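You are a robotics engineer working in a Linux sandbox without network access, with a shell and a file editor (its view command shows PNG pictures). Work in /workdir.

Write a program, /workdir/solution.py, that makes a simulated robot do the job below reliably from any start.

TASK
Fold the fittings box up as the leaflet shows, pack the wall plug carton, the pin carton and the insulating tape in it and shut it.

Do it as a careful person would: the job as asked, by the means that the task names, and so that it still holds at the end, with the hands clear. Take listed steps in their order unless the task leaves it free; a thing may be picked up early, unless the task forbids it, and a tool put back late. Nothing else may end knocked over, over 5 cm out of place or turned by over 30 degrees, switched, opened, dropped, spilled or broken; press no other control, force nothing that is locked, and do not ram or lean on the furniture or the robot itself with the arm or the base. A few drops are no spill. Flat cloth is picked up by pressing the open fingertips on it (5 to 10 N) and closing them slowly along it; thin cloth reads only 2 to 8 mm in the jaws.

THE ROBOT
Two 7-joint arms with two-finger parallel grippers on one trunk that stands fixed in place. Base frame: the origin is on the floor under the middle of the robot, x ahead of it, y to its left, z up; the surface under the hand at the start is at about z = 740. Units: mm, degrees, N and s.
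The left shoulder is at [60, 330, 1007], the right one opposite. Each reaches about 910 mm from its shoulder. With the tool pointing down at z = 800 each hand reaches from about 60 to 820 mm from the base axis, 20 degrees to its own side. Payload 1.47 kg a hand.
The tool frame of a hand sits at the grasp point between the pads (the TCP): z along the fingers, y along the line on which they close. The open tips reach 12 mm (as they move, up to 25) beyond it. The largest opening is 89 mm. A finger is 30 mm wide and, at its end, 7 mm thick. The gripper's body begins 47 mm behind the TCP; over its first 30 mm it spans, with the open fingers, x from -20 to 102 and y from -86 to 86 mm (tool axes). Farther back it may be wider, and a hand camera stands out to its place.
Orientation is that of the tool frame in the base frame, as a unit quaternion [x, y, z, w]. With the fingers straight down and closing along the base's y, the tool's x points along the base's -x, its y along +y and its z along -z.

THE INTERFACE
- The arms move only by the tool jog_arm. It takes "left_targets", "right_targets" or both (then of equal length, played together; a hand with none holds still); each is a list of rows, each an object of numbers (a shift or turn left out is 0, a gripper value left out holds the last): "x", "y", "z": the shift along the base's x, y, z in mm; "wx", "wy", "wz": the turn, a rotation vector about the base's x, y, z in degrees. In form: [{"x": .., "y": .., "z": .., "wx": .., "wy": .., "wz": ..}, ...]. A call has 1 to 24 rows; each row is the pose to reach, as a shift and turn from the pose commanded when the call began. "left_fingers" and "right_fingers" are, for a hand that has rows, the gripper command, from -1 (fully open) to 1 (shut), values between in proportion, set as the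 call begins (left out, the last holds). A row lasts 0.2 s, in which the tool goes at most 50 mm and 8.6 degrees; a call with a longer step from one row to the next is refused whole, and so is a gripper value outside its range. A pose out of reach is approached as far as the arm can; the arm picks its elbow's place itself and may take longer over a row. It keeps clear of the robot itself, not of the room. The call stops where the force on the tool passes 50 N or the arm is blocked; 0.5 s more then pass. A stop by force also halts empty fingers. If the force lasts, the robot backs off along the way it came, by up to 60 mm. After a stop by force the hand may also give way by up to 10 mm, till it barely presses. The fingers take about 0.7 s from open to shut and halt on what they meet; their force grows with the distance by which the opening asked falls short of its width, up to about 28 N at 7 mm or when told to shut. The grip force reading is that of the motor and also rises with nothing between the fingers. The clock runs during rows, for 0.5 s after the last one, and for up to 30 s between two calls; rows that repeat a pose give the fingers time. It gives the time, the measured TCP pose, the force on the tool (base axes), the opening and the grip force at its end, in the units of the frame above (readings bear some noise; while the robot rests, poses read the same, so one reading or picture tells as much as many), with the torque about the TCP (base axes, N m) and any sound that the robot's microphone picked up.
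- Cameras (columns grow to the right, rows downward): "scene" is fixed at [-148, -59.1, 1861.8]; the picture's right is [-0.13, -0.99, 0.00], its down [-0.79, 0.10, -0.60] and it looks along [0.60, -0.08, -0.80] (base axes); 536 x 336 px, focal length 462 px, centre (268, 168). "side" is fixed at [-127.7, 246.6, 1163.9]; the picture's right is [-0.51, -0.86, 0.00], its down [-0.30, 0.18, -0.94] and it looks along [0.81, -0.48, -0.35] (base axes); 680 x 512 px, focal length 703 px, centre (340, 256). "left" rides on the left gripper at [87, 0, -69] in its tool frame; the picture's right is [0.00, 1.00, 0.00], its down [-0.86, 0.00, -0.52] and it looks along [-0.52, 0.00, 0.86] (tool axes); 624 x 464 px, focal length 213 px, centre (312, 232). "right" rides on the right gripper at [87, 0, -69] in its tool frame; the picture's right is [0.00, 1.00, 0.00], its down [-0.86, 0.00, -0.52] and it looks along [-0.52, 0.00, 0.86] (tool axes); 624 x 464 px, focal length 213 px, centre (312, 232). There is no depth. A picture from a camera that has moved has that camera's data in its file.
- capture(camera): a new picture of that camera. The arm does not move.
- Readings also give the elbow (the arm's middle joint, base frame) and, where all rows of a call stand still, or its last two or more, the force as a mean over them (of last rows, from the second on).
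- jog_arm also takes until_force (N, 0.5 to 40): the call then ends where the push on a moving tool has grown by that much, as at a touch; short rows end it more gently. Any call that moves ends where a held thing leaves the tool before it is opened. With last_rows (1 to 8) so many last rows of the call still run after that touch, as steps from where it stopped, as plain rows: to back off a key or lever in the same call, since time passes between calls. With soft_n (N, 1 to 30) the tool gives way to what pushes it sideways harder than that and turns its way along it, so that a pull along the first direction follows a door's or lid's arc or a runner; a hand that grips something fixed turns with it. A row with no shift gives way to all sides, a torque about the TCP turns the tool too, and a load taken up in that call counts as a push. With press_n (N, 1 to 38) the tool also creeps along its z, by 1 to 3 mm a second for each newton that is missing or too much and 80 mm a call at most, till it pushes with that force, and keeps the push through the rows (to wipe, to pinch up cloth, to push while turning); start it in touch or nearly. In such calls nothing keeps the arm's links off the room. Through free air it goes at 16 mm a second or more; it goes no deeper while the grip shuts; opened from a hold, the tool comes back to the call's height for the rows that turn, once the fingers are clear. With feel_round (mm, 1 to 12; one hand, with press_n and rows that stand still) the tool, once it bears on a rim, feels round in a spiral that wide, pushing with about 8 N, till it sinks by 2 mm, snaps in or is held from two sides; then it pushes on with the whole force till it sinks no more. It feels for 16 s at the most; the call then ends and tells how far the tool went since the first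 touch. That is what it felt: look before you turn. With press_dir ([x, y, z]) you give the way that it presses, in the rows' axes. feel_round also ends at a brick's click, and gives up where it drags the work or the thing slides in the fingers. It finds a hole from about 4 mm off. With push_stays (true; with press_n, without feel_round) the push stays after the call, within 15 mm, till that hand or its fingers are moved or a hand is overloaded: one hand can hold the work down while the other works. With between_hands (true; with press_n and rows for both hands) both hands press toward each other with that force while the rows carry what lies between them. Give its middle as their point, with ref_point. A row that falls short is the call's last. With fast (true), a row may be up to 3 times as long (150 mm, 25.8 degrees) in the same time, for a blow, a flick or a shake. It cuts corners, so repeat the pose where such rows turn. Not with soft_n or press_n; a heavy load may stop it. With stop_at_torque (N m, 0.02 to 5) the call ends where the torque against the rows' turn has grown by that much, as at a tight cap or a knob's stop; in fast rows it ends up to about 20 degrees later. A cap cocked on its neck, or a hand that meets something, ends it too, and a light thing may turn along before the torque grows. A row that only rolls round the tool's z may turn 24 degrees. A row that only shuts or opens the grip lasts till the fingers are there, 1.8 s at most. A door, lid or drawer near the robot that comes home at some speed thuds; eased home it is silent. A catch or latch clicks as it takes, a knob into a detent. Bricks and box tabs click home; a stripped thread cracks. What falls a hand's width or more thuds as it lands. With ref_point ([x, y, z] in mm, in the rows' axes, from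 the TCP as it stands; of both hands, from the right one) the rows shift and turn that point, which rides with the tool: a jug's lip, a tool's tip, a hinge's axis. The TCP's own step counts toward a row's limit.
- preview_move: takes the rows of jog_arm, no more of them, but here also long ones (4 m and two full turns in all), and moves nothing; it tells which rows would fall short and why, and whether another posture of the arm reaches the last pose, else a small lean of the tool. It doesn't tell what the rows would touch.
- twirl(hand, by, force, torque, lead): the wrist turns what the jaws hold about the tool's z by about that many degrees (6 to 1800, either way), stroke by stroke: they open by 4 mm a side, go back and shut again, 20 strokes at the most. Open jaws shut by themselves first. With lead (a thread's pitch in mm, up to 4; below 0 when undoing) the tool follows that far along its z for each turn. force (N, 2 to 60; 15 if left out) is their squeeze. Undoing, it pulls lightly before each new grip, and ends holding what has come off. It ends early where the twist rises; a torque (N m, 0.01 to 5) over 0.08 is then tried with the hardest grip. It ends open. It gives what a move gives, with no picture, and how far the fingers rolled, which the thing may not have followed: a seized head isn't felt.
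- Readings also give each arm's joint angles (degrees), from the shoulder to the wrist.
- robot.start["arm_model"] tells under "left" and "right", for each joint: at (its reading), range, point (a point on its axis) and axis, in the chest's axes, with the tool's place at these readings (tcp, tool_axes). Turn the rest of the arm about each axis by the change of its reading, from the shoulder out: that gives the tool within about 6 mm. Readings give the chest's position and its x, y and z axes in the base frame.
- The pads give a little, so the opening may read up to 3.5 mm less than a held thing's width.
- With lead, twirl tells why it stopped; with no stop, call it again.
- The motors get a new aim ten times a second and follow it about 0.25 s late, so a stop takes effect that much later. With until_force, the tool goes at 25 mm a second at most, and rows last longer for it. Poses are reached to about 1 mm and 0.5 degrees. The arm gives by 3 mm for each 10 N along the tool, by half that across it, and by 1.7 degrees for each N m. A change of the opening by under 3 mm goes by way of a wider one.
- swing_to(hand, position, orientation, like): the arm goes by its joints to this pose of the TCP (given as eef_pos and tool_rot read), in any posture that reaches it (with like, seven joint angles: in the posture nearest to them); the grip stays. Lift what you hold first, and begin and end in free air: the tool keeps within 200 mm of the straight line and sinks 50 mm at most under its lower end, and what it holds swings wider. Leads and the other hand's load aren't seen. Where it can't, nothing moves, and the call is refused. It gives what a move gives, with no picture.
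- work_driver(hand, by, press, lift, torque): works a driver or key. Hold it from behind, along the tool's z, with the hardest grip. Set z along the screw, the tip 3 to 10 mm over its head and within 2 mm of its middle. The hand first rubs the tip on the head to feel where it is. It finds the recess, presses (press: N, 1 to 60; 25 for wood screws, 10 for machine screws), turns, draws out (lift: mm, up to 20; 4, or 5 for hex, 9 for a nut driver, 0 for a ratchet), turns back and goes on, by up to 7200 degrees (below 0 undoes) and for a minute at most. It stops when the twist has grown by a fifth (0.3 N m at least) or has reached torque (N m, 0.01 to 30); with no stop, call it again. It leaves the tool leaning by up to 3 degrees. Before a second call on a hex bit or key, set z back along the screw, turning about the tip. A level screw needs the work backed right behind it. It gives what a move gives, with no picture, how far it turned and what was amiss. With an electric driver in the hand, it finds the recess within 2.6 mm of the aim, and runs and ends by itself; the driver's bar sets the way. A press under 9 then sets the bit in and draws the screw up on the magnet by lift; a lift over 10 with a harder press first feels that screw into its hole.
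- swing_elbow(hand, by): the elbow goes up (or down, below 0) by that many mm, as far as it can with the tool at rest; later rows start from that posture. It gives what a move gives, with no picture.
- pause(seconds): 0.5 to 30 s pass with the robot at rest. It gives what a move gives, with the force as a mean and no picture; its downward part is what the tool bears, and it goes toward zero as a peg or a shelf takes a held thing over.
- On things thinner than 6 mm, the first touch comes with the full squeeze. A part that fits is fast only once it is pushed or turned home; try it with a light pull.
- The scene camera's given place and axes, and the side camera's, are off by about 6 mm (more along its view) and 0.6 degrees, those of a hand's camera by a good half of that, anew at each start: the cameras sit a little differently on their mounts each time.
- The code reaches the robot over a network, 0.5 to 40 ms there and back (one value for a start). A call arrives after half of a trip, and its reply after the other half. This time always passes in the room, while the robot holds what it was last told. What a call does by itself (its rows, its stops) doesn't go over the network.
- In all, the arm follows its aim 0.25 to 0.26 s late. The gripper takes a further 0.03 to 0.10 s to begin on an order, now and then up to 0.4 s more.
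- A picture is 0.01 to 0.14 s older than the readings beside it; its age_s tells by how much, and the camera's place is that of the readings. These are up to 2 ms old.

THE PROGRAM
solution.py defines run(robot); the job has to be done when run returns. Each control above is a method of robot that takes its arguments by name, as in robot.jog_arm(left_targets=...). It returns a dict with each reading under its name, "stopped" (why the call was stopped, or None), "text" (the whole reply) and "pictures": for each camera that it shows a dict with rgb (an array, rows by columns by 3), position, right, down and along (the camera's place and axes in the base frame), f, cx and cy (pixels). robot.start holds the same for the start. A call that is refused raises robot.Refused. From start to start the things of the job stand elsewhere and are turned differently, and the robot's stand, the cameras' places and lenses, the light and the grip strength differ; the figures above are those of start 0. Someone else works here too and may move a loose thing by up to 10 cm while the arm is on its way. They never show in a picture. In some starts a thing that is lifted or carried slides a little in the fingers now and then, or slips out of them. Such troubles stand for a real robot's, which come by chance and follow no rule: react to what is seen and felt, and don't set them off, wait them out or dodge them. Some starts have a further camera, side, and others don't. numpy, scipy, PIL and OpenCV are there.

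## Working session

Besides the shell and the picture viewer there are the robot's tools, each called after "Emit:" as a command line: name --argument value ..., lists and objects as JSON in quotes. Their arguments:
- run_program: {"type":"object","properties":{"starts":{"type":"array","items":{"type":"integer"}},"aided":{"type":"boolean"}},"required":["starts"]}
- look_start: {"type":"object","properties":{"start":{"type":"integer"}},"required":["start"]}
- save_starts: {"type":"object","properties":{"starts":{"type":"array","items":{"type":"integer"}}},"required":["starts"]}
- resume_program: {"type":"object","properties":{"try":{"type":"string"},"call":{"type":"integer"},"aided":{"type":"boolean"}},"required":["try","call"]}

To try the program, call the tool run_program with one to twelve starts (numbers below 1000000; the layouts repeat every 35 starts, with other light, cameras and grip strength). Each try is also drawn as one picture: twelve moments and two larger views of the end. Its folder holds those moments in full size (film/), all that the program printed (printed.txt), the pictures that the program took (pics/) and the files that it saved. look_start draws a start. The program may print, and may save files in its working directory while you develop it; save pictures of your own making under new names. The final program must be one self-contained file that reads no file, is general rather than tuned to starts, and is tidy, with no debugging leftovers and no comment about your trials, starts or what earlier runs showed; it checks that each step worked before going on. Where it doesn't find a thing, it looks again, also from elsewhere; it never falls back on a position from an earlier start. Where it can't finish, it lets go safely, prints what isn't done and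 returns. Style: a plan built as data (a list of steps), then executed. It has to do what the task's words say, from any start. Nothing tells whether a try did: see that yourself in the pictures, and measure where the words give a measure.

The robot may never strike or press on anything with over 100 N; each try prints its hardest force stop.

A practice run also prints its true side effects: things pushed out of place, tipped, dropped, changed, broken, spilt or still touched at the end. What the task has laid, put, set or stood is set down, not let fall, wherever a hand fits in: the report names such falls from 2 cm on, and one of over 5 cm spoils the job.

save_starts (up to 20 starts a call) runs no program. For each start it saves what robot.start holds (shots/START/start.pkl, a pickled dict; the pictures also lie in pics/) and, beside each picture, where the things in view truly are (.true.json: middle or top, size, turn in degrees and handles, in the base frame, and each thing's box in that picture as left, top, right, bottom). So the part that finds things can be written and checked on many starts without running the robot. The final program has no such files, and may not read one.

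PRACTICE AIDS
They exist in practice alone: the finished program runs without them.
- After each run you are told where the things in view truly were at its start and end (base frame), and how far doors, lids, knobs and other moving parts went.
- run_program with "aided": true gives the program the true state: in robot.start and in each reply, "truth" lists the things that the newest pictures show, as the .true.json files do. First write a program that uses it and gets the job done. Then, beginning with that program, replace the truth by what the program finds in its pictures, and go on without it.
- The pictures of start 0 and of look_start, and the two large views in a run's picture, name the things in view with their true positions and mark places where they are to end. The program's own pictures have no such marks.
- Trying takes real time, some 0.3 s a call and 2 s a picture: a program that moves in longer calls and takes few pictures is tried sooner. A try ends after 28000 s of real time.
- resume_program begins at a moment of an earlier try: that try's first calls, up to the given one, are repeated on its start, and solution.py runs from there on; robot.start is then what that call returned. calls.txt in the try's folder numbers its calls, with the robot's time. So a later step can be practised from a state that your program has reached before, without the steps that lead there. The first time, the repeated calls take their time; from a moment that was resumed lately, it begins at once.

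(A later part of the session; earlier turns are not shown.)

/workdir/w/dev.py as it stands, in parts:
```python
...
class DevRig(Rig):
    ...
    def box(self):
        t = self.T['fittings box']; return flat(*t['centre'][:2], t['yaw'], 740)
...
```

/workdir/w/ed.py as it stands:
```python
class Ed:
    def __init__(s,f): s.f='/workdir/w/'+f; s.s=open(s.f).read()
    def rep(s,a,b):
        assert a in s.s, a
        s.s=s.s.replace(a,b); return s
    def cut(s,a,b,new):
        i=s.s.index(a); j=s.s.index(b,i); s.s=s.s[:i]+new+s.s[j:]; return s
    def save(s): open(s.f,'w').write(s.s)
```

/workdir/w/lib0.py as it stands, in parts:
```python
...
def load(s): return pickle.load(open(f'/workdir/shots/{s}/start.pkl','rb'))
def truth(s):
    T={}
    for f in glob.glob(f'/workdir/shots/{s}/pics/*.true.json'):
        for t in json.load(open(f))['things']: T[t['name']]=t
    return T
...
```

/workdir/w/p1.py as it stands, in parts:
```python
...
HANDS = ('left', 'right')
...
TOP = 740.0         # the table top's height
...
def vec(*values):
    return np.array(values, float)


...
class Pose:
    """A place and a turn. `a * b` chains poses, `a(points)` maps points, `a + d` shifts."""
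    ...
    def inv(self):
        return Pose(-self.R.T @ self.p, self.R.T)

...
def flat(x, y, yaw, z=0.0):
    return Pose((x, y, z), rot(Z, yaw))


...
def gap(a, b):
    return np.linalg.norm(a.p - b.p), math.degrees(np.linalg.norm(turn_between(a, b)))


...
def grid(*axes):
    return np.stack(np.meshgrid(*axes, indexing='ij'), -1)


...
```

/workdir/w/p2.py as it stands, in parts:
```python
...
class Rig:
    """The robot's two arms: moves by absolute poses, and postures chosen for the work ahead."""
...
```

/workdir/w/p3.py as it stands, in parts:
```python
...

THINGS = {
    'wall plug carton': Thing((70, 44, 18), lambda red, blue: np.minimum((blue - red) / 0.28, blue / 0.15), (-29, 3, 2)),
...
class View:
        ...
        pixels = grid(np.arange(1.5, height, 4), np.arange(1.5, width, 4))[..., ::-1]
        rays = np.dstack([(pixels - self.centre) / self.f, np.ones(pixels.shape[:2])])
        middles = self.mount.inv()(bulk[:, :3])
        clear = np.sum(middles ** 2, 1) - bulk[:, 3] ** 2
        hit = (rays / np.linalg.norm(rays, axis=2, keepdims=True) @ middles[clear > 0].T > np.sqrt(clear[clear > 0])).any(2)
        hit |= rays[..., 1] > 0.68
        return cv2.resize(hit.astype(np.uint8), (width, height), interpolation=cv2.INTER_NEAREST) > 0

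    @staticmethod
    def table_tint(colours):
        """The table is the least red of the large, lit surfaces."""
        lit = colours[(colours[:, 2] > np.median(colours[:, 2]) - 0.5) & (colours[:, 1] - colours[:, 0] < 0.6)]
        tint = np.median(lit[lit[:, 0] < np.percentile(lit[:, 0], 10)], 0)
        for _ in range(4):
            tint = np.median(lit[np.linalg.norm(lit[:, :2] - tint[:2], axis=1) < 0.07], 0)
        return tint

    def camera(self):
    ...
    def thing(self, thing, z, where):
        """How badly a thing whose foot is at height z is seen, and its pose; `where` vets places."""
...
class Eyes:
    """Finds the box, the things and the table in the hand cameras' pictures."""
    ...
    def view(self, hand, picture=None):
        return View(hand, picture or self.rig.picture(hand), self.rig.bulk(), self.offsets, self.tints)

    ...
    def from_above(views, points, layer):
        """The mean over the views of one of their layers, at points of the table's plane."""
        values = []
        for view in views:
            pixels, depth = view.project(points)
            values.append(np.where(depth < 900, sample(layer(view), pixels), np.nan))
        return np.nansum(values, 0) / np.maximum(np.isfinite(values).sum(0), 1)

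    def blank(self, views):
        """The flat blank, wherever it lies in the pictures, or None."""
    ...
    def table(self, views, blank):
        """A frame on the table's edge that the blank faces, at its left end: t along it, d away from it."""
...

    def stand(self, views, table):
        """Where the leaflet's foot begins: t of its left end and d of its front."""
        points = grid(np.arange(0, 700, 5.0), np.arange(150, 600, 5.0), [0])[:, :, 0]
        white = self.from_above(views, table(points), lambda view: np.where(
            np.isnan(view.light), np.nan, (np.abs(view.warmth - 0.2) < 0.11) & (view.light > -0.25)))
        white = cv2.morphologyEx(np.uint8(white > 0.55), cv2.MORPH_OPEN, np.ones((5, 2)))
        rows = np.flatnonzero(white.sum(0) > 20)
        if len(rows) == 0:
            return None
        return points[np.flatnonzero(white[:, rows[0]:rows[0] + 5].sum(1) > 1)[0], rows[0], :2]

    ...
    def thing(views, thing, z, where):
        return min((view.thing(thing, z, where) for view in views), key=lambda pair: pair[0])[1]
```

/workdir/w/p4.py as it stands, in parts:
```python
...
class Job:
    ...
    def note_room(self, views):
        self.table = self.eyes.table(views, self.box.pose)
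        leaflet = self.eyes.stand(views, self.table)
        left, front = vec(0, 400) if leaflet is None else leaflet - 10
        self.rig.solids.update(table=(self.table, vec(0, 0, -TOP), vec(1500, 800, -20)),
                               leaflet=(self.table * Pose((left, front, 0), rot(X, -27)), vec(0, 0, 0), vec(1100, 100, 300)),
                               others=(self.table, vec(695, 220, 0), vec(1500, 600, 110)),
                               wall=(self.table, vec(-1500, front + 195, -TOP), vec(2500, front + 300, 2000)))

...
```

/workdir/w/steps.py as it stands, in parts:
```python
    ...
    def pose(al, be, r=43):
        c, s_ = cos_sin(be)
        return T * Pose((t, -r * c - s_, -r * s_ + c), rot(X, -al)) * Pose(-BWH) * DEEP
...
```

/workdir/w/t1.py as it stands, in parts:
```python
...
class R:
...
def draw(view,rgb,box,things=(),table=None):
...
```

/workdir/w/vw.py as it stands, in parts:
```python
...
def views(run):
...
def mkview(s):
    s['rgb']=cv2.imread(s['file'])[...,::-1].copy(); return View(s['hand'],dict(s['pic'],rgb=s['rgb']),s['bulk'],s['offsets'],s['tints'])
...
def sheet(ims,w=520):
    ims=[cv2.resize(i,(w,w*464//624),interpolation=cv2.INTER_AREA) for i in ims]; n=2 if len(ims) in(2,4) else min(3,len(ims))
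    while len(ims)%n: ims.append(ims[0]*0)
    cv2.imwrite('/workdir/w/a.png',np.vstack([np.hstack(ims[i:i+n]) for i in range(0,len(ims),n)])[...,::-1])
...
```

Emit:
run_program --starts '[109,114,80,81,82,84]' --aided true

```text
start 109: the program ran to its end; ended at 553 s after 328 calls; force stops 0; side effects: none; picture: runs/053_start109/film.png
truly, at the start (base frame, mm): fittings box middle [551.0, -139.0, 741.0], turned -29.0 degrees; wall plug carton middle [520.0, 159.0, 749.0], turned -156.0 degrees; fittings box inside top [553.0, -136.0, 742.0], turned -29.0 degrees; pin carton middle [898.0, -147.0, 748.0], turned -108.0 degrees; insulating tape middle [444.0, 94.0, 748.0], turned -163.0 degrees; fittings box front wall middle [515.0, -204.0, 741.0], turned to 0.0 degrees (shut 90.0, open 0.0); fittings box right front ear middle [602.0, -251.0, 741.0], turned to -0.0 degrees (shut 90.0, open 0.0); fittings box left front ear middle [429.0, -154.0, 741.0], turned to -0.0 degrees (shut 90.0, open 0.0); fittings box right outer wall middle [644.0, -192.0, 741.0], turned to -0.0 degrees (shut 90.0, open 0.0); fittings box right wall top middle [669.0, -206.0, 741.0], turned to -0.0 degrees (shut 90.0, open 0.0); fittings box left outer wall middle [458.0, -87.0, 741.0], turned to -0.0 degrees (shut 90.0, open 0.0); fittings box right inner wall middle [693.0, -219.0, 741.0], turned to -0.0 degrees (shut 90.0, open 0.0); fittings box left lid wing middle [544.0, 36.0, 741.0], turned to 0.0 degrees (shut 90.0, open 0.0); fittings box back wall middle [588.0, -74.0, 741.0], turned to -0.0 degrees (shut 90.0, open 0.0); fittings box left wall top middle [433.0, -73.0, 741.0], turned to -0.0 degrees (shut 90.0, open 0.0); fittings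 box right back ear middle [673.0, -125.0, 741.0], turned to 0.0 degrees (shut 90.0, open 0.0)
truly, at the end (base frame, mm): fittings box middle [483.0, -76.0, 741.0], turned -70.0 degrees; wall plug carton middle [473.0, -49.0, 751.0], turned -160.0 degrees; fittings box inside top [487.0, -75.0, 742.0], turned -70.0 degrees; pin carton middle [493.0, -106.0, 750.0], turned -161.0 degrees; insulating tape middle [480.0, -55.0, 768.0], turned -141.0 degrees; fittings box right wall top middle [510.0, -150.0, 793.0], turned to 94.2 degrees (shut 90.0, open 0.0); fittings box right front ear middle [482.0, -160.0, 766.0], turned to 89.4 degrees (shut 90.0, open 0.0); fittings box right outer wall middle [510.0, -153.0, 767.0], turned to 89.5 degrees (shut 90.0, open 0.0); fittings box right lid wing middle [506.0, -143.0, 772.0], turned to 96.5 degrees (shut 90.0, open 0.0); fittings box right inner wall middle [509.0, -148.0, 767.0], turned to 85.0 degrees (shut 90.0, open 0.0); fittings box right back ear middle [535.0, -141.0, 765.0], turned to 89.4 degrees (shut 90.0, open 0.0); fittings box front wall middle [436.0, -93.0, 767.0], turned to 87.1 degrees (shut 90.0, open 0.0); fittings box tuck flap middle [439.0, -92.0, 766.0], turned to 88.5 degrees (shut 90.0, open 0.0); fittings box lid middle [483.0, -76.0, 791.0], turned to 91.0 degrees (shut 90.0, open 0.0)
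truly, parts that move: fittings box front wall turns from 90 (shut) to 0 (open) degrees: 0 at the start, -0.4 to 89.8 on the way, 87.1 at the end; fittings box right front ear turns from 90 (shut) to 0 (open) degrees: -0 at the start, -0 to 164.9 on the way, 89.4 at the end; fittings box left front ear turns from 90 (shut) to 0 (open) degrees: -0 at the start, -0 to 164.5 on the way, 89.4 at the end; fittings box right outer wall turns from 90 (shut) to 0 (open) degrees: -0 at the start, -1.9 to 90.7 on the way, 89.5 at the end; fittings box right wall top turns from 90 (shut) to 0 (open) degrees: -0 at the start, -0.1 to 102.7 on the way, 94.2 at the end; fittings box left outer wall turns from 90 (shut) to 0 (open) degrees: -0 at the start, -0 to 90.6 on the way, 89.5 at the end; fittings box right inner wall turns from 90 (shut) to 0 (open) degrees: -0 at the start, -0.1 to 109.4 on the way, 85 at the end; fittings box left lid wing turns from 90 (shut) to 0 (open) degrees: 0 at the start, -0.6 to 161.1 on the way, 93.2 at the end
END BW=92? FW=87 LLG=93? L=91 RLG=96 TF=88 | [0 0 1] 1 tilt 0

start 114: the program ran to its end; ended at 507 s after 306 calls; force stops 0; side effects: none; picture: runs/053_start114/film.png
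truly, at the start (base frame, mm): fittings box middle [527.0, -83.0, 741.0], turned -84.0 degrees; wall plug carton middle [575.0, 154.0, 749.0], turned 127.0 degrees; fittings box inside top [531.0, -82.0, 742.0], turned -84.0 degrees; pin carton middle [837.0, -288.0, 748.0], turned 122.0 degrees; insulating tape middle [513.0, 270.0, 748.0], turned -80.0 degrees; fittings box right front ear middle [466.0, -189.0, 741.0], turned to -0.0 degrees (shut 90.0, open 0.0); fittings box left inner wall middle [509.0, 79.0, 741.0], turned to -0.0 degrees (shut 90.0, open 0.0); fittings box front wall middle [454.0, -91.0, 741.0], turned to 0.0 degrees (shut 90.0, open 0.0); fittings box right outer wall middle [539.0, -189.0, 741.0], turned to -0.0 degrees (shut 90.0, open 0.0); fittings box left wall top middle [512.0, 52.0, 741.0], turned to -0.0 degrees (shut 90.0, open 0.0); fittings box right wall top middle [542.0, -217.0, 741.0], turned to -0.0 degrees (shut 90.0, open 0.0); fittings box right inner wall middle [545.0, -245.0, 741.0], turned to -0.0 degrees (shut 90.0, open 0.0); fittings box left front ear middle [444.0, 8.0, 741.0], turned to -0.0 degrees (shut 90.0, open 0.0); fittings box left outer wall middle [515.0, 24.0, 741.0], turned to -0.0 degrees (shut 90.0, open 0.0); fittings box right back ear middle [611.0, -173.0, 741.0], turned to 0.0 degrees (shut 90.0, open 0.0); fittings box left back ear middle [589.0, 24.0, 741.0], turned to 0.0 degrees (shut 90.0, open 0.0)
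truly, at the end (base frame, mm): fittings box middle [483.0, -61.0, 741.0], turned -69.0 degrees; wall plug carton middle [469.0, -36.0, 751.0], turned 21.0 degrees; fittings box inside top [487.0, -59.0, 742.0], turned -69.0 degrees; pin carton middle [490.0, -91.0, 750.0], turned -160.0 degrees; insulating tape middle [479.0, -40.0, 768.0], turned -75.0 degrees; fittings box right wall top middle [510.0, -134.0, 793.0], turned to 93.1 degrees (shut 90.0, open 0.0); fittings box right front ear middle [483.0, -145.0, 767.0], turned to 89.4 degrees (shut 90.0, open 0.0); fittings box right outer wall middle [511.0, -136.0, 767.0], turned to 89.5 degrees (shut 90.0, open 0.0); fittings box right lid wing middle [507.0, -127.0, 772.0], turned to 95.4 degrees (shut 90.0, open 0.0); fittings box right inner wall middle [509.0, -132.0, 767.0], turned to 86.1 degrees (shut 90.0, open 0.0); fittings box right back ear middle [536.0, -125.0, 765.0], turned to 89.4 degrees (shut 90.0, open 0.0); fittings box front wall middle [436.0, -78.0, 767.0], turned to 85.8 degrees (shut 90.0, open 0.0); fittings box tuck flap middle [439.0, -77.0, 766.0], turned to 88.4 degrees (shut 90.0, open 0.0); fittings box lid middle [483.0, -61.0, 791.0], turned to 91.0 degrees (shut 90.0, open 0.0)
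truly, parts that move: fittings box right front ear turns from 90 (shut) to 0 (open) degrees: -0 at the start, -0 to 165.3 on the way, 89.4 at the end; fittings box left inner wall turns from 90 (shut) to 0 (open) degrees: -0 at the start, -0.1 to 105.6 on the way, 85.8 at the end; fittings box front wall turns from 90 (shut) to 0 (open) degrees: 0 at the start, -0.4 to 89.7 on the way, 85.8 at the end; fittings box right outer wall turns from 90 (shut) to 0 (open) degrees: -0 at the start, -1.5 to 90.7 on the way, 89.5 at the end; fittings box left wall top turns from 90 (shut) to 0 (open) degrees: -0 at the start, -0 to 101 on the way, 93.4 at the end; fittings box right wall top turns from 90 (shut) to 0 (open) degrees: -0 at the start, -0 to 103 on the way, 93.1 at the end; fittings box right inner wall turns from 90 (shut) to 0 (open) degrees: -0 at the start, -0 to 106.2 on the way, 86.1 at the end; fittings box left front ear turns from 90 (shut) to 0 (open) degrees: -0 at the start, -0 to 165.4 on the way, 89.4 at the end
END BW=92? FW=86 LLG=96? L=91 RLG=95 TF=88 | [1 0 1] 1 tilt 0

start 80: the program ran to its end; ended at 0 s after 0 calls; force stops 0; side effects: none; picture: runs/053_start80/film.png
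truly, at the start (base frame, mm): fittings box middle [639.0, -222.0, 741.0], turned -26.0 degrees; wall plug carton middle [560.0, 21.0, 749.0], turned -146.0 degrees; fittings box inside top [641.0, -218.0, 742.0], turned -26.0 degrees; pin carton middle [873.0, -352.0, 748.0], turned 80.0 degrees; insulating tape middle [510.0, 109.0, 748.0], turned 171.0 degrees; fittings box left front ear middle [518.0, -244.0, 741.0], turned to -0.0 degrees (shut 90.0, open 0.0); fittings box left inner wall middle [493.0, -150.0, 741.0], turned to -0.0 degrees (shut 90.0, open 0.0); fittings box left wall top middle [517.0, -162.0, 741.0], turned to -0.0 degrees (shut 90.0, open 0.0); fittings box left outer wall middle [543.0, -175.0, 741.0], turned to -0.0 degrees (shut 90.0, open 0.0); fittings box front wall middle [607.0, -288.0, 741.0], turned to 0.0 degrees (shut 90.0, open 0.0); fittings box left back ear middle [582.0, -113.0, 741.0], turned to 0.0 degrees (shut 90.0, open 0.0); fittings box left lid wing middle [622.0, -47.0, 741.0], turned to 0.0 degrees (shut 90.0, open 0.0)
truly, at the end (base frame, mm): fittings box middle [639.0, -222.0, 741.0], turned -26.0 degrees; wall plug carton middle [560.0, 21.0, 749.0], turned -146.0 degrees; fittings box inside top [641.0, -218.0, 742.0], turned -26.0 degrees; pin carton middle [873.0, -352.0, 748.0], turned 80.0 degrees; insulating tape middle [510.0, 109.0, 748.0], turned 171.0 degrees; fittings box left front ear middle [518.0, -244.0, 741.0], turned to -0.0 degrees (shut 90.0, open 0.0); fittings box left inner wall middle [493.0, -150.0, 741.0], turned to -0.0 degrees (shut 90.0, open 0.0); fittings box left wall top middle [517.0, -162.0, 741.0], turned to -0.0 degrees (shut 90.0, open 0.0); fittings box left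 outer wall middle [543.0, -175.0, 741.0], turned to -0.0 degrees (shut 90.0, open 0.0); fittings box front wall middle [607.0, -288.0, 741.0], turned to 0.0 degrees (shut 90.0, open 0.0); fittings box left back ear middle [582.0, -113.0, 741.0], turned to 0.0 degrees (shut 90.0, open 0.0); fittings box left lid wing middle [622.0, -47.0, 741.0], turned to 0.0 degrees (shut 90.0, open 0.0)
truly, parts that move: fittings box left front ear turns from 90 (shut) to 0 (open) degrees: -0 at the start, -0 to -0 on the way, -0 at the end; fittings box left inner wall turns from 90 (shut) to 0 (open) degrees: -0 at the start, -0 to -0 on the way, -0 at the end; fittings box left wall top turns from 90 (shut) to 0 (open) degrees: -0 at the start, -0 to -0 on the way, -0 at the end; fittings box left outer wall turns from 90 (shut) to 0 (open) degrees: -0 at the start, -0 to -0 on the way, -0 at the end; fittings box front wall turns from 90 (shut) to 0 (open) degrees: 0 at the start, 0 to 0 on the way, 0 at the end; fittings box left back ear turns from 90 (shut) to 0 (open) degrees: 0 at the start, 0 to 0 on the way, 0 at the end; fittings box left lid wing turns from 90 (shut) to 0 (open) degrees: 0 at the start, 0 to 0 on the way, 0 at the end
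FAILED 0 find the box and the things [0]: the left arm finds no way to its work

start 81: the program ran to its end; ended at 573 s after 326 calls; force stops 0; side effects: none; picture: runs/053_start81/film.png
truly, at the start (base frame, mm): fittings box middle [517.0, -190.0, 741.0], turned -39.0 degrees; wall plug carton middle [570.0, 87.0, 749.0], turned -69.0 degrees; fittings box inside top [520.0, -187.0, 742.0], turned -39.0 degrees; pin carton middle [873.0, -329.0, 748.0], turned -147.0 degrees; insulating tape middle [477.0, 38.0, 748.0], turned -164.0 degrees; fittings box left front ear middle [394.0, -185.0, 741.0], turned to -0.0 degrees (shut 90.0, open 0.0); fittings box front wall middle [471.0, -248.0, 741.0], turned to 0.0 degrees (shut 90.0, open 0.0); fittings box left outer wall middle [434.0, -123.0, 741.0], turned to -0.0 degrees (shut 90.0, open 0.0); fittings box left wall top middle [412.0, -105.0, 741.0], turned to -0.0 degrees (shut 90.0, open 0.0); fittings box left inner wall middle [390.0, -88.0, 741.0], turned to -0.0 degrees (shut 90.0, open 0.0); fittings box right front ear middle [549.0, -309.0, 741.0], turned to -0.0 degrees (shut 90.0, open 0.0); fittings box left back ear middle [485.0, -71.0, 741.0], turned to 0.0 degrees (shut 90.0, open 0.0); fittings box left lid wing middle [539.0, -16.0, 741.0], turned to 0.0 degrees (shut 90.0, open 0.0); fittings box right outer wall middle [601.0, -257.0, 741.0], turned to -0.0 degrees (shut 90.0, open 0.0); fittings box back wall middle [564.0, -132.0, 741.0], turned to -0.0 degrees (shut 90.0, open 0.0); fittings box right wall top middle [623.0, -275.0, 741.0], turned to -0.0 degrees (shut 90.0, open 0.0)
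truly, at the end (base frame, mm): fittings box middle [470.0, -123.0, 741.0], turned -74.0 degrees; wall plug carton middle [460.0, -94.0, 751.0], turned 17.0 degrees; fittings box inside top [473.0, -122.0, 742.0], turned -74.0 degrees; pin carton middle [475.0, -156.0, 750.0], turned -164.0 degrees; insulating tape middle [467.0, -100.0, 768.0], turned -154.0 degrees; fittings box right wall top middle [491.0, -199.0, 793.0], turned to 94.2 degrees (shut 90.0, open 0.0); fittings box right front ear middle [463.0, -207.0, 766.0], turned to 89.4 degrees (shut 90.0, open 0.0); fittings box right outer wall middle [492.0, -201.0, 767.0], turned to 89.5 degrees (shut 90.0, open 0.0); fittings box right lid wing middle [489.0, -191.0, 772.0], turned to 95.4 degrees (shut 90.0, open 0.0); fittings box right inner wall middle [491.0, -196.0, 767.0], turned to 85.0 degrees (shut 90.0, open 0.0); fittings box right back ear middle [517.0, -191.0, 765.0], turned to 89.4 degrees (shut 90.0, open 0.0); fittings box front wall middle [422.0, -137.0, 767.0], turned to 87.0 degrees (shut 90.0, open 0.0); fittings box lid middle [469.0, -123.0, 791.0], turned to 91.0 degrees (shut 90.0, open 0.0); fittings box tuck flap middle [424.0, -136.0, 766.0], turned to 88.5 degrees (shut 90.0, open 0.0); fittings box back wall middle [516.0, -110.0, 767.0], turned to 91.5 degrees (shut 90.0, open 0.0); fittings box left wall top middle [448.0, -47.0, 793.0], turned to 91.7 degrees (shut 90.0, open 0.0)
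truly, parts that move: fittings box left front ear turns from 90 (shut) to 0 (open) degrees: -0 at the start, -0 to 167.4 on the way, 89.4 at the end; fittings box front wall turns from 90 (shut) to 0 (open) degrees: 0 at the start, -0.8 to 89.9 on the way, 87 at the end; fittings box left outer wall turns from 90 (shut) to 0 (open) degrees: -0 at the start, -0 to 90.6 on the way, 89.5 at the end; fittings box left wall top turns from 90 (shut) to 0 (open) degrees: -0 at the start, -0 to 102.8 on the way, 91.7 at the end; fittings box left inner wall turns from 90 (shut) to 0 (open) degrees: -0 at the start, -0 to 108.9 on the way, 87.5 at the end; fittings box right front ear turns from 90 (shut) to 0 (open) degrees: -0 at the start, -0 to 162.5 on the way, 89.4 at the end; fittings box left back ear turns from 90 (shut) to 0 (open) degrees: 0 at the start, 0 to 159 on the way, 89.4 at the end; fittings box left lid wing turns from 90 (shut) to 0 (open) degrees: 0 at the start, -1 to 164 on the way, 94.9 at the end
END BW=92 FW=87 LLG=95? L=91 RLG=95 TF=88 | [-1  1  1] 0 tilt 0

start 82: the program ran to its end; ended at 565 s after 326 calls; force stops 0; side effects: none; picture: runs/053_start82/film.png
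truly, at the start (base frame, mm): fittings box middle [518.0, -145.0, 741.0], turned -82.0 degrees; wall plug carton middle [465.0, 135.0, 749.0], turned -46.0 degrees; fittings box inside top [522.0, -145.0, 742.0], turned -82.0 degrees; pin carton middle [800.0, -216.0, 748.0], turned -71.0 degrees; insulating tape middle [313.0, -18.0, 748.0], turned 77.0 degrees; fittings box right front ear middle [460.0, -254.0, 741.0], turned to -0.0 degrees (shut 90.0, open 0.0); fittings box right outer wall middle [533.0, -251.0, 741.0], turned to -0.0 degrees (shut 90.0, open 0.0); fittings box right wall top middle [537.0, -279.0, 741.0], turned to -0.0 degrees (shut 90.0, open 0.0); fittings box right inner wall middle [541.0, -307.0, 741.0], turned to -0.0 degrees (shut 90.0, open 0.0); fittings box right back ear middle [604.0, -233.0, 741.0], turned to 0.0 degrees (shut 90.0, open 0.0); fittings box front wall middle [444.0, -156.0, 741.0], turned to 0.0 degrees (shut 90.0, open 0.0); fittings box left inner wall middle [495.0, 16.0, 741.0], turned to -0.0 degrees (shut 90.0, open 0.0); fittings box left wall top middle [499.0, -11.0, 741.0], turned to -0.0 degrees (shut 90.0, open 0.0); fittings box back wall middle [592.0, -135.0, 741.0], turned to -0.0 degrees (shut 90.0, open 0.0); fittings box left outer wall middle [503.0, -39.0, 741.0], turned to -0.0 degrees (shut 90.0, open 0.0); fittings box left front ear middle [432.0, -57.0, 741.0], turned to -0.0 degrees (shut 90.0, open 0.0)
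truly, at the end (base frame, mm): fittings box middle [447.0, -105.0, 741.0], turned -67.0 degrees; wall plug carton middle [436.0, -78.0, 751.0], turned -157.0 degrees; fittings box inside top [451.0, -104.0, 742.0], turned -67.0 degrees; pin carton middle [457.0, -135.0, 750.0], turned 23.0 degrees; insulating tape middle [444.0, -82.0, 768.0], turned -176.0 degrees; fittings box right wall top middle [478.0, -178.0, 793.0], turned to 94.6 degrees (shut 90.0, open 0.0); fittings box right front ear middle [452.0, -189.0, 766.0], turned to 89.4 degrees (shut 90.0, open 0.0); fittings box right outer wall middle [479.0, -180.0, 767.0], turned to 89.5 degrees (shut 90.0, open 0.0); fittings box right lid wing middle [475.0, -171.0, 772.0], turned to 93.3 degrees (shut 90.0, open 0.0); fittings box right inner wall middle [477.0, -175.0, 767.0], turned to 84.6 degrees (shut 90.0, open 0.0); fittings box right back ear middle [503.0, -167.0, 765.0], turned to 89.4 degrees (shut 90.0, open 0.0); fittings box front wall middle [402.0, -125.0, 767.0], turned to 87.4 degrees (shut 90.0, open 0.0); fittings box tuck flap middle [404.0, -124.0, 766.0], turned to 88.5 degrees (shut 90.0, open 0.0); fittings box lid middle [447.0, -105.0, 791.0], turned to 91.0 degrees (shut 90.0, open 0.0); fittings box back wall middle [491.0, -86.0, 767.0], turned to 91.5 degrees (shut 90.0, open 0.0); fittings box left wall top middle [416.0, -33.0, 793.0], turned to 94.5 degrees (shut 90.0, open 0.0)
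truly, parts that move: fittings box right front ear turns from 90 (shut) to 0 (open) degrees: -0 at the start, -0 to 162.1 on the way, 89.4 at the end; fittings box right outer wall turns from 90 (shut) to 0 (open) degrees: -0 at the start, -1.9 to 90.7 on the way, 89.5 at the end; fittings box right wall top turns from 90 (shut) to 0 (open) degrees: -0 at the start, -0.1 to 103 on the way, 94.6 at the end; fittings box right inner wall turns from 90 (shut) to 0 (open) degrees: -0 at the start, -0.1 to 107.1 on the way, 84.6 at the end; fittings box right back ear turns from 90 (shut) to 0 (open) degrees: 0 at the start, -0.5 to 172 on the way, 89.4 at the end; fittings box front wall turns from 90 (shut) to 0 (open) degrees: 0 at the start, -0.9 to 90 on the way, 87.4 at the end; fittings box left inner wall turns from 90 (shut) to 0 (open) degrees: -0 at the start, -0.1 to 108.5 on the way, 84.6 at the end; fittings box left wall top turns from 90 (shut) to 0 (open) degrees: -0 at the start, -0 to 102.5 on the way, 94.5 at the end
END BW=92 FW=87 LLG=100? L=91 RLG=93 TF=88 | [0 1 1] 0 tilt 0

start 84: the program ran to its end; ended at 646 s after 360 calls; force stops 0; side effects: none; picture: runs/053_start84/film.png
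truly, at the start (base frame, mm): fittings box middle [517.0, -151.0, 741.0], turned -66.0 degrees; wall plug carton middle [326.0, -1.0, 749.0], turned -141.0 degrees; fittings box inside top [521.0, -149.0, 742.0], turned -66.0 degrees; pin carton middle [882.0, -228.0, 748.0], turned -142.0 degrees; insulating tape middle [499.0, 132.0, 748.0], turned 10.0 degrees; fittings box right inner wall middle [583.0, -300.0, 741.0], turned to -0.0 degrees (shut 90.0, open 0.0); fittings box right wall top middle [572.0, -275.0, 741.0], turned to -0.0 degrees (shut 90.0, open 0.0); fittings box right front ear middle [490.0, -271.0, 741.0], turned to -0.0 degrees (shut 90.0, open 0.0); fittings box left inner wall middle [452.0, -2.0, 741.0], turned to -0.0 degrees (shut 90.0, open 0.0); fittings box right outer wall middle [560.0, -249.0, 741.0], turned to -0.0 degrees (shut 90.0, open 0.0); fittings box left wall top middle [463.0, -27.0, 741.0], turned to -0.0 degrees (shut 90.0, open 0.0); fittings box left outer wall middle [474.0, -53.0, 741.0], turned to -0.0 degrees (shut 90.0, open 0.0); fittings box left back ear middle [544.0, -31.0, 741.0], turned to 0.0 degrees (shut 90.0, open 0.0); fittings box right back ear middle [624.0, -213.0, 741.0], turned to 0.0 degrees (shut 90.0, open 0.0); fittings box left front ear middle [411.0, -89.0, 741.0], turned to -0.0 degrees (shut 90.0, open 0.0); fittings box left lid wing middle [617.0, -7.0, 741.0], turned to 0.0 degrees (shut 90.0, open 0.0)
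truly, at the end (base frame, mm): fittings box middle [451.0, -88.0, 741.0], turned -70.0 degrees; wall plug carton middle [439.0, -63.0, 751.0], turned -160.0 degrees; fittings box inside top [455.0, -87.0, 742.0], turned -70.0 degrees; pin carton middle [459.0, -119.0, 750.0], turned -161.0 degrees; insulating tape middle [445.0, -68.0, 768.0], turned -71.0 degrees; fittings box right wall top middle [478.0, -163.0, 793.0], turned to 94.4 degrees (shut 90.0, open 0.0); fittings box right front ear middle [451.0, -172.0, 766.0], turned to 89.4 degrees (shut 90.0, open 0.0); fittings box right outer wall middle [478.0, -165.0, 767.0], turned to 89.5 degrees (shut 90.0, open 0.0); fittings box right lid wing middle [474.0, -155.0, 772.0], turned to 96.5 degrees (shut 90.0, open 0.0); fittings box right inner wall middle [477.0, -160.0, 767.0], turned to 84.8 degrees (shut 90.0, open 0.0); fittings box right back ear middle [503.0, -153.0, 765.0], turned to 89.4 degrees (shut 90.0, open 0.0); fittings box front wall middle [405.0, -105.0, 767.0], turned to 87.5 degrees (shut 90.0, open 0.0); fittings box tuck flap middle [407.0, -104.0, 766.0], turned to 88.5 degrees (shut 90.0, open 0.0); fittings box lid middle [451.0, -88.0, 791.0], turned to 91.0 degrees (shut 90.0, open 0.0); fittings box back wall middle [496.0, -72.0, 767.0], turned to 91.5 degrees (shut 90.0, open 0.0)
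truly, parts that move: fittings box right inner wall turns from 90 (shut) to 0 (open) degrees: -0 at the start, -0 to 105.6 on the way, 84.8 at the end; fittings box right wall top turns from 90 (shut) to 0 (open) degrees: -0 at the start, -0 to 103 on the way, 94.4 at the end; fittings box right front ear turns from 90 (shut) to 0 (open) degrees: -0 at the start, -0 to 164.1 on the way, 89.4 at the end; fittings box left inner wall turns from 90 (shut) to 0 (open) degrees: -0 at the start, -0 to 107.5 on the way, 85.1 at the end; fittings box right outer wall turns from 90 (shut) to 0 (open) degrees: -0 at the start, -1.6 to 90.7 on the way, 89.5 at the end; fittings box left wall top turns from 90 (shut) to 0 (open) degrees: -0 at the start, -0 to 102.2 on the way, 94 at the end; fittings box left outer wall turns from 90 (shut) to 0 (open) degrees: -0 at the start, -0.1 to 90.7 on the way, 89.5 at the end; fittings box left back ear turns from 90 (shut) to 0 (open) degrees: 0 at the start, 0 to 160.5 on the way, 89.4 at the end
END BW=92 FW=88 LLG=95? L=91 RLG=96 TF=88 | [0 1 1] 1 tilt 0
```

```bash
cd /workdir/w; python3 an.py 053
```

```text
053_start109: <16> shift [220] pin seen 6 true 6 dz 0 tilt 0 | <16> take [220] right tilt 66 -30 [570. 345.] True 39.5 pin [-0.5 -8.2] 14 z9 t0 | <16> set_down [225] [485. 145.] True pin [-0.9 -8.1] 13 z8 t0 | 2053
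053_start114: 2093
053_start80: <0> Pl887 | <0> FAILED the left arm finds no way to its work [ 44 -14 -5 114 -1 79 -141] [ 54 -53 -28 152 -22 79 -139] | [ 5 -2 1] -0 tilt 0
053_start81: <15> shift [200] wall seen -4 true -3 dz 0 tilt 1 | 1981
053_start82: 2047
053_start84: <6> see[89] f0.98 mv 0.3,5.4,-3.2 | <16> [220] sleft-tool 59.9 0.0 | <16> look_for [227] pin carton True pin [-0.7 -0.5] 1 z8 t0 | <16> [236] sleft-tool 59.9 0.1 | <16> look_for [243] pin carton True pin [-0.5 -1.2] 2 z8 t0 | 2086
```

```bash
cd /workdir/w; export OMP_NUM_THREADS=1; cat > t13.py <<'E'
exec(open('/workdir/w/vw.py').read().split("if __name__=='__main__':\n    V=views")[0])
V=views(sys.argv[1])[:2]; vs=[mkview(s) for s in V]; e=Eyes(None); e.offsets=V[0]['offsets']
b=e.blank(vs); Tb=e.table(vs,b.pose); L=e.stand(vs,Tb); print(b.pose.p,b.pose.yaw,Tb.p,Tb.yaw,L)
ln=lambda a,b_: Tb(np.linspace(a,b_,30))
sheet([draw(v,s['rgb'],b,[],[ln((0,0,0),(900,0,0)),ln((0,0,0),(0,580,0))]+([ln((*L,0),(L[0]+420,L[1],0))] if L is not None else [])) for v,s in zip(vs,V)],624)
E
python3 t13.py 053_start80
```

```text
[ 635.6 -217.7  740. ] -25.99849581048407 [284.  -17.7 740. ] -45.19771152951505 [370. 150.]
```

View /workdir/w/a.png

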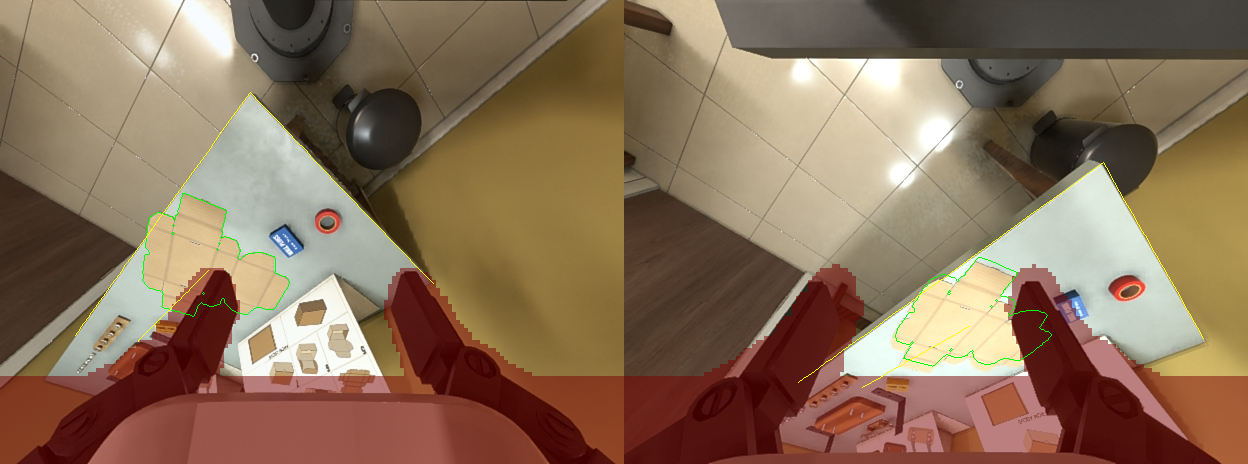

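Emit:
save_starts --starts '[80,1000,1001,1002,1003,1004,1005,1006,1007,1008,1009,1010,1011,1012,1013,1014,1015,1016,1017,1018]'

```text
shots/80: start.pkl, pics/000_scene.true.json, pics/000_right.true.json, pics/000_left.true.json, pics/000_side.true.json
shots/1000: start.pkl, pics/000_scene.true.json, pics/000_right.true.json, pics/000_left.true.json, pics/000_side.true.json
shots/1001: start.pkl, pics/000_scene.true.json, pics/000_right.true.json, pics/000_left.true.json, pics/000_side.true.json
shots/1002: start.pkl, pics/000_scene.true.json, pics/000_right.true.json, pics/000_left.true.json, pics/000_side.true.json
shots/1003: start.pkl, pics/000_scene.true.json, pics/000_right.true.json, pics/000_left.true.json, pics/000_side.true.json
shots/1004: start.pkl, pics/000_scene.true.json, pics/000_right.true.json, pics/000_left.true.json, pics/000_side.true.json
shots/1005: start.pkl, pics/000_scene.true.json, pics/000_right.true.json, pics/000_left.true.json, pics/000_side.true.json
shots/1006: start.pkl, pics/000_scene.true.json, pics/000_right.true.json, pics/000_left.true.json, pics/000_side.true.json
shots/1007: start.pkl, pics/000_scene.true.json, pics/000_right.true.json, pics/000_left.true.json, pics/000_side.true.json
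shots/1008: start.pkl, pics/000_scene.true.json, pics/000_right.true.json, pics/000_left.true.json, pics/000_side.true.json
shots/1009: start.pkl, pics/000_scene.true.json, pics/000_right.true.json, pics/000_left.true.json, pics/000_side.true.json
shots/1010: start.pkl, pics/000_scene.true.json, pics/000_right.true.json, pics/000_left.true.json, pics/000_side.true.json
shots/1011: start.pkl, pics/000_scene.true.json, pics/000_right.true.json, pics/000_left.true.json, pics/000_side.true.json
shots/1012: start.pkl, pics/000_scene.true.json, pics/000_right.true.json, pics/000_left.true.json, pics/000_side.true.json
shots/1013: start.pkl, pics/000_scene.true.json, pics/000_right.true.json, pics/000_left.true.json, pics/000_side.true.json
shots/1014: start.pkl, pics/000_scene.true.json, pics/000_right.true.json, pics/000_left.true.json, pics/000_side.true.json
shots/1015: start.pkl, pics/000_scene.true.json, pics/000_right.true.json, pics/000_left.true.json, pics/000_side.true.json
shots/1016: start.pkl, pics/000_scene.true.json, pics/000_right.true.json, pics/000_left.true.json, pics/000_side.true.json
shots/1017: start.pkl, pics/000_scene.true.json, pics/000_right.true.json, pics/000_left.true.json, pics/000_side.true.json
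shots/1018: start.pkl, pics/000_scene.true.json, pics/000_right.true.json, pics/000_left.true.json, pics/000_side.true.json
```

```bash
cd /workdir/w; cat lib0.py | head -20 | cut -c1-200; ls ../shots | wc -l; python3 - <<'E'
import pickle
F=pickle.load(open('frames.pkl','rb')); print(*[f"{n}:{f[2][0]:.0f},{f[2][1]:.0f}" for n,f in F.items()])
E
```

```text
import pickle, json, glob, os, numpy as np, cv2
def load(s): return pickle.load(open(f'/workdir/shots/{s}/start.pkl','rb'))
def truth(s):
    T={}
    for f in glob.glob(f'/workdir/shots/{s}/pics/*.true.json'):
        for t in json.load(open(f))['things']: T[t['name']]=t
    return T
def proj(pic,P):
    d=np.asarray(P,float)-np.asarray(pic['position'])
    z=d@np.asarray(pic['along'])
    return np.stack([pic['cx']+pic['f']*(d@np.asarray(pic['right']))/z, pic['cy']+pic['f']*(d@np.asarray(pic['down']))/z],-1),z
def ortho(pic,o,eu,ev,ur,vr,s):
    u=np.arange(ur[0],ur[1],1/s); v=np.arange(vr[1],vr[0],-1/s)
    U,V=np.meshgrid(u,v)
    P=np.asarray(o,float)+U[...,None]*np.asarray(eu)+V[...,None]*np.asarray(ev)
    q,z=proj(pic,P); q[z<=0]=-10
    return cv2.remap(pic['rgb'],(q[...,0]-.5).astype('f4'),(q[...,1]-.5).astype('f4'),cv2.INTER_CUBIC)
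def rpic(run,name):
    p=json.load(open(f'/workdir/runs/{run}/pics/{name}.json'))
    p={k:(np.array(v) if isinstance(v,list) else v) for k,v in p.items()}
55
0:155,395 1:170,380 2:125,400 3:125,395 4:150,400 5:155,380 6:150,400 7:145,395 8:135,405 9:135,395 10:165,390 11:140,400 12:125,400 13:135,375 14:130,395 15:120,395 16:150,400 17:145,395 18:155,390 19:150,400 20:130,405 21:155,415 22:140,380 23:150,410 24:135,395 25:130,400 26:140,385 27:155,385 28:165,405 29:125,400 30:110,380 31:160,390 32:125,385 33:140,395 34:140,405
```

```bash
cd /workdir/w; export OMP_NUM_THREADS=1; cat > t14.py <<'E'
exec(open('/workdir/w/vw.py').read().split("if __name__=='__main__':\n    V=views")[0])
for d in sys.argv[1:]:
  for h in HANDS:
    out=[]
    for s in [s for s in views(d) if s['hand']==h][:9]:
        v=mkview(s); m=v.bare==1; m|=np.abs(v.warmth)<.1
        c=v.card>.9
        out.append(f"{np.nanmedian(v.light[m]):.2f}/{np.nanmedian(v.warmth[m]):.2f}/{s['rgb'].mean():.0f}")
    print(d,h[0],np.round(s['tints'].get(h,0),2).tolist(),*out)
E
python3 t14.py 053_start81 053_start82 053_start84 052_start73 050_start17; python3 - <<'E'
exec(open('/workdir/w/t1.py').read().split("if __name__")[0])
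import os
for n in sorted(map(int,os.listdir('/workdir/shots'))):
    r=R(n); g=Rig(r); e=Eyes(g); V=[e.view(h,r.start['pictures'][h]) for h in HANDS]
    print(n,*[f"{np.exp(e.tints[v.hand][2])-4:.0f}/{100*v.glare[~np.isnan(v.light)].mean():.0f}" for v in V],end=' | ')
E
```

```text
053_start81 l [-0.05999999865889549, -0.05000000074505806, 4.960000038146973] -0.04/0.00/89 -0.08/-0.02/105 0.01/-0.01/96 0.13/0.02/118 0.14/0.01/126 0.07/0.02/112 0.17/0.02/129 -0.06/0.00/107 0.03/0.00/110
053_start81 r [-0.05000000074505806, -0.09000000357627869, 4.78000020980835] -0.01/0.00/77 -0.09/-0.02/85 0.00/-0.02/94 -0.16/-0.03/82 0.00/-0.03/84 0.01/-0.03/84 -0.09/-0.01/78 -0.12/-0.02/71 0.04/-0.01/92
053_start82 l [-0.029999999329447746, -0.10999999940395355, 5.039999961853027] -0.03/-0.00/102 0.03/-0.00/132 -0.05/-0.01/108 -0.03/0.02/111 -0.03/0.00/116 -0.88/0.02/97 -0.68/0.02/95 -0.07/-0.01/118 -0.07/-0.01/113
053_start82 r [-0.019999999552965164, -0.11999999731779099, 5.019999980926514] -0.01/-0.01/110 -0.03/-0.01/114 -0.02/-0.01/121 0.03/-0.02/107 0.01/-0.01/104 -0.03/-0.01/100 -0.14/0.01/98 -0.17/0.00/92 -0.05/0.00/116
053_start84 l [-0.09000000357627869, -0.009999999776482582, 5.150000095367432] -0.01/-0.00/107 -0.13/-0.01/124 -0.09/-0.01/106 -0.43/0.01/99 -0.54/0.00/82 -0.09/0.00/105 0.00/-0.00/115 -0.14/0.01/127 -0.22/-0.01/108
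053_start84 r [-0.05999999865889549, -0.009999999776482582, 5.25] 0.00/-0.00/125 -0.17/0.01/134 -0.17/-0.01/125 -0.10/-0.00/127 -0.08/-0.00/126 -0.05/-0.00/127 -0.37/0.01/109 -0.42/0.00/101 -0.15/-0.01/124
052_start73 l [0.0, -0.10000000149011612, 5.039999961853027] -0.05/0.00/110 -0.08/-0.01/121 -0.05/-0.00/117 -0.20/0.01/105 -0.15/-0.01/105 -0.12/-0.01/106 -0.13/-0.01/105 0.11/0.01/132 -0.05/-0.02/115
052_start73 r [-0.009999999776482582, -0.07999999821186066, 4.840000152587891] -0.05/0.00/95 0.17/0.01/107 0.08/0.03/123 -0.84/0.03/79 -0.84/0.03/75 0.07/-0.00/103 0.05/-0.00/100 0.15/0.02/112 0.16/0.01/94
050_start17 l [-0.07999999821186066, -0.009999999776482582, 5.059999942779541] -0.03/-0.00/94 -0.15/-0.02/112 -0.07/-0.01/99 -0.10/-0.02/101 -0.22/-0.00/114 -0.28/-0.01/103 -0.17/0.00/116 -0.12/-0.02/75 -0.04/-0.00/81
050_start17 r [-0.05000000074505806, 0.0, 5.039999961853027] -0.03/0.00/91 -0.03/0.02/117 -0.09/-0.01/106 -0.07/-0.01/92 0.00/-0.00/92 -0.03/-0.01/89 -0.82/0.00/84 -1.23/-0.00/84 -1.21/0.00/90
0 194/4 152/1 | 1 203/10 163/1 | 2 178/2 135/0 | 3 163/3 191/2 | 4 217/6 157/0 | 5 131/0 132/0 | 6 193/3 185/7 | 7 122/0 115/0 | 8 140/0 165/1 | 9 137/0 154/4 | 10 135/0 153/2 | 11 155/0 157/1 | 12 140/0 148/1 | 13 133/0 127/1 | 14 155/0 144/0 | 15 194/3 164/1 | 16 167/0 155/2 | 17 154/0 150/0 | 18 150/0 181/4 | 19 186/2 140/0 | 20 154/0 137/0 | 21 194/2 214/10 | 22 144/0 172/5 | 23 173/0 169/5 | 24 141/0 156/1 | 25 184/4 183/3 | 26 161/1 159/1 | 27 130/0 155/3 | 28 176/2 163/1 | 29 142/0 143/1 | 30 149/0 134/0 | 31 174/0 142/0 | 32 160/1 162/1 | 33 167/0 164/1 | 34 158/1 151/1 | 80 191/3 217/8 | 1000 215/6 181/1 | 1001 135/0 141/0 | 1002 157/0 130/0 | 1003 125/0 108/0 | 1004 166/0 148/1 | 1005 146/1 140/1 | 1006 201/2 191/5 | 1007 168/0 169/3 | 1008 130/0 128/1 | 1009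 121/0 112/0 | 1010 175/1 157/0 | 1011 155/0 155/1 | 1012 156/0 202/7 | 1013 182/2 171/3 | 1014 136/0 129/0 | 1015 147/0 144/0 | 1016 169/3 178/4 | 1017 192/3 153/0 | 1018 148/0 137/0 | 
```

```bash
cd /workdir/w; export OMP_NUM_THREADS=1; python3 - <<'E'
from ed import Ed
e=Ed('p3.py')
e.rep('''    def stand(self, views, table):
        """Where the leaflet's foot begins: t of its left end and d of its front."""
        points = grid(np.arange(0, 700, 5.0), np.arange(150, 600, 5.0), [0])[:, :, 0]
''','''    def stand(self, views, table, blank):
        """Where the foot of the leaflet behind the blank begins: t of its left end and d of its front."""
        behind = table.inv()(blank(0, 241, 0))[1]
        points = grid(np.arange(0, 700, 5.0), np.arange(behind, 600, 5.0), [0])[:, :, 0]
''').save()
Ed('p4.py').rep("self.eyes.stand(views, self.table)","self.eyes.stand(views, self.table, self.box.pose)").save()
E
cat > t15.py <<'E'
exec(open('/workdir/w/t1.py').read().split("if __name__")[0])
import os
F=pickle.load(open('frames.pkl','rb'))
for n in sorted(map(int,os.listdir('/workdir/shots')))[int(sys.argv[1])::2]:
    r=R(n); g=Rig(r); e=Eyes(g); V=[e.view(h,r.start['pictures'][h]) for h in HANDS]; b=e.blank(V); t=truth(n)['fittings box']
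    if not b: print(n,'none',end=' | '); continue
    T=e.table(V,b.pose); L=e.stand(V,T,b.pose); d=gap(b.pose,flat(*t['centre'][:2],t['yaw'],TOP)); dt=gap(T,Pose(*F[n%35][:2]))
    print(n,L if L is None else L.round(),round(T.inv()(b.pose(0,241,0))[1]),*([f'B{d[0]:.0f}/{d[1]:.0f}'] if d[0]>10 or d[1]>3 else []),*([f'T{dt[0]:.0f}/{dt[1]:.0f}'] if dt[0]>14 or dt[1]>2 else []),end=' | ')
E
python3 t15.py 0 > o1 & python3 t15.py 1 > o2; wait; cat o1 o2
```

```text
0 [155. 396.] 361 | 2 [125. 404.] 349 | 4 [445. 505.] 340 | 6 [390. 411.] 336 | 8 [135. 404.] 319 | 10 [170. 391.] 336 | 12 [125. 400.] 325 | 14 [130. 398.] 353 | 16 [150. 398.] 338 | 18 [155. 391.] 336 | 20 [130. 403.] 353 | 22 [140. 379.] 319 | 24 [135. 398.] 368 | 26 [140. 385.] 365 | 28 [165. 407.] 362 | 30 [110. 379.] 334 | 32 [125. 386.] 351 | 34 [140. 402.] 327 | 1000 [130. 394.] 344 | 1002 [145. 391.] 321 | 1004 [145. 394.] 369 T16/1 | 1006 [135. 396.] 371 T14/0 | 1008 [155. 395.] 355 T14/0 | 1010 [125. 390.] 350 T16/1 | 1012 [115. 385.] 350 | 1014 [140. 410.] 340 | 1016 [270. 320.] 320 | 1018 [130. 405.] 375 | 1 [280. 321.] 321 | 3 [130. 397.] 372 | 5 [155. 379.] 334 | 7 [145. 397.] 317 | 9 [135. 392.] 312 | 11 [135. 395.] 335 | 13 [135. 374.] 359 | 15 [120. 390.] 355 | 17 [145. 394.] 324 | 19 [185. 388.] 328 | 21 [155. 415.] 360 | 23 [150. 412.] 377 | 25 [130. 399.] 339 | 27 [155. 384.] 339 | 29 [125. 404.] 319 | 31 [165. 393.] 328 | 33 [140. 396.] 361 | 80 [265. 541.] 336 | 1001 [155. 411.] 361 | 1003 [140. 388.] 358 | 1005 [130. 394.] 339 | 1007 [165. 382.] 337 | 1009 [120. 390.] 320 | 1011 [165. 385.] 325 | 1013 [135. 393.] 358 | 1015 [145. 384.] 359 | 1017 [110. 402.] 347 T18/0 | 
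```

```bash
cd /workdir/w; export OMP_NUM_THREADS=1; python3 - <<'E'
from ed import Ed
e=Ed('p3.py')
e.cut("        behind = table.inv()(blank(0, 241, 0))[1]","    @staticmethod\n    def thing(views",'''        behind = table.inv()(blank(0, 241, 0))[1]
        points = grid(np.arange(0, 700, 5.0), np.arange(behind - 20, behind + 160, 5.0), [0])[:, :, 0]
        white = self.from_above(views, table(points), lambda view: np.where(
            np.isnan(view.light), np.nan, (np.abs(view.warmth - 0.2) < 0.11) & (view.light > -0.25)))
        white = cv2.morphologyEx(np.uint8(white > 0.55), cv2.MORPH_OPEN, np.ones((5, 2)))
        rise = np.convolve(white.sum(0).astype(float), [1] * 3 + [-1] * 3, 'valid')
        if rise.max() < 60:
            return None
        row = rise.argmax() + 3
        foot = points[white[:, row:row + 5].sum(1) > 1, row]
        return vec(min(foot[0, 0], foot[-1, 0] - LEAFLET), foot[0, 1])

''').rep("THINGS = {","LEAFLET = 420       # the leaflet's width\nTHINGS = {").save()
E
cat > t16.py <<'E'
exec(open('/workdir/w/vw.py').read().split("if __name__=='__main__':\n    V=views")[0])
F=pickle.load(open('frames.pkl','rb'))
for d in sys.argv[1:]:
    V=views(d)[:6]
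    if len(V)<6 or V[0]['n']: continue
    st=pickle.load(open(f'/workdir/runs/{d}/state_1.pkl','rb')); e=Eyes(None); e.offsets=st['eyes']['offsets']
    for s in V: s['offsets']=e.offsets
    vs=[mkview(s) for s in V]; T=Pose(*st['job']['table'][1:]); b=Pose(*st['job']['box'][1][1:])
    print(d[9:],e.stand(vs,T,b).round(),F[int(d[9:])%35][2],end=' | ')
E
python3 t15.py 0 | sed -E 's/\] [0-9]+/]/g' > o1 & python3 t15.py 1 | sed -E 's/\] [0-9]+/]/g'> o2; wait; cat o1 o2; echo;  python3 t16.py $(ls ../runs | grep -E "^0(49|5[023])")
```

```text
0 [155. 401.] | 2 [125. 419.] | 4 None 340 | 6 [150. 411.] | 8 [135. 404.] | 10 [165. 391.] | 12 [-20. 400.] | 14 [125. 398.] | 16 [-50. 398.] | 18 [140. 391.] | 20 [130. 413.] | 22 [140. 384.] | 24 [135. 398.] | 26 [135. 385.] | 28 [165. 407.] | 30 [ 20. 379.] | 32 [120. 386.] | 34 [140. 402.] | 1000 [130. 399.] | 1002 [115. 391.] | 1004 [135. 399.] T16/1 | 1006 [ -5. 396.] T14/0 | 1008 [155. 395.] T14/0 | 1010 [115. 395.] T16/1 | 1012 [115. 385.] | 1014 [ -5. 410.] | 1016 [155. 385.] | 1018 [130. 410.] | 1 [ 50. 381.] | 3 [125. 397.] | 5 [150. 379.] | 7 [135. 397.] | 9 [-10. 392.] | 11 [135. 400.] | 13 [135. 374.] | 15 [120. 395.] | 17 [145. 394.] | 19 [140. 388.] | 21 [145. 415.] | 23 [150. 412.] | 25 [ 35. 399.] | 27 [145. 384.] | 29 [125. 404.] | 31 [160. 393.] | 33 [140. 396.] | 80 None 336 | 1001 [150. 416.] | 1003 [135. 388.] | 1005 [130. 409.] | 1007 [165. 402.] | 1009 [120. 395.] | 1011 [155. 385.] | 1013 [135. 393.] | 1015 [145. 389.] | 1017 [100. 407.] T18/0 | 
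0 [145. 385.] [155. 395.] | 17 [130. 395.] [145. 395.] | 26 [125. 388.] [140. 385.] | 8 [130. 394.] [135. 405.] | 17 [130. 395.] [145. 395.] | 37 [ 95. 394.] [125. 400.] | 42 [120. 394.] [145. 395.] | 56 [125. 395.] [155. 415.] | 60 [120. 399.] [130. 400.] | 65 [110. 382.] [110. 380.] | 71 [155. 387.] [170. 380.] | 73 [115. 395.] [125. 395.] | 74 [-60. 397.] [150. 400.] | 75 [150. 389.] [155. 380.] | 76 [110. 398.] [150. 400.] | 79 [135. 396.] [135. 395.] | 109 [ 90. 396.] [150. 400.] | 114 [130. 397.] [135. 395.] | 81 [130. 399.] [140. 400.] | 82 [110. 384.] [125. 400.] | 84 [120. 387.] [130. 395.] | 
```

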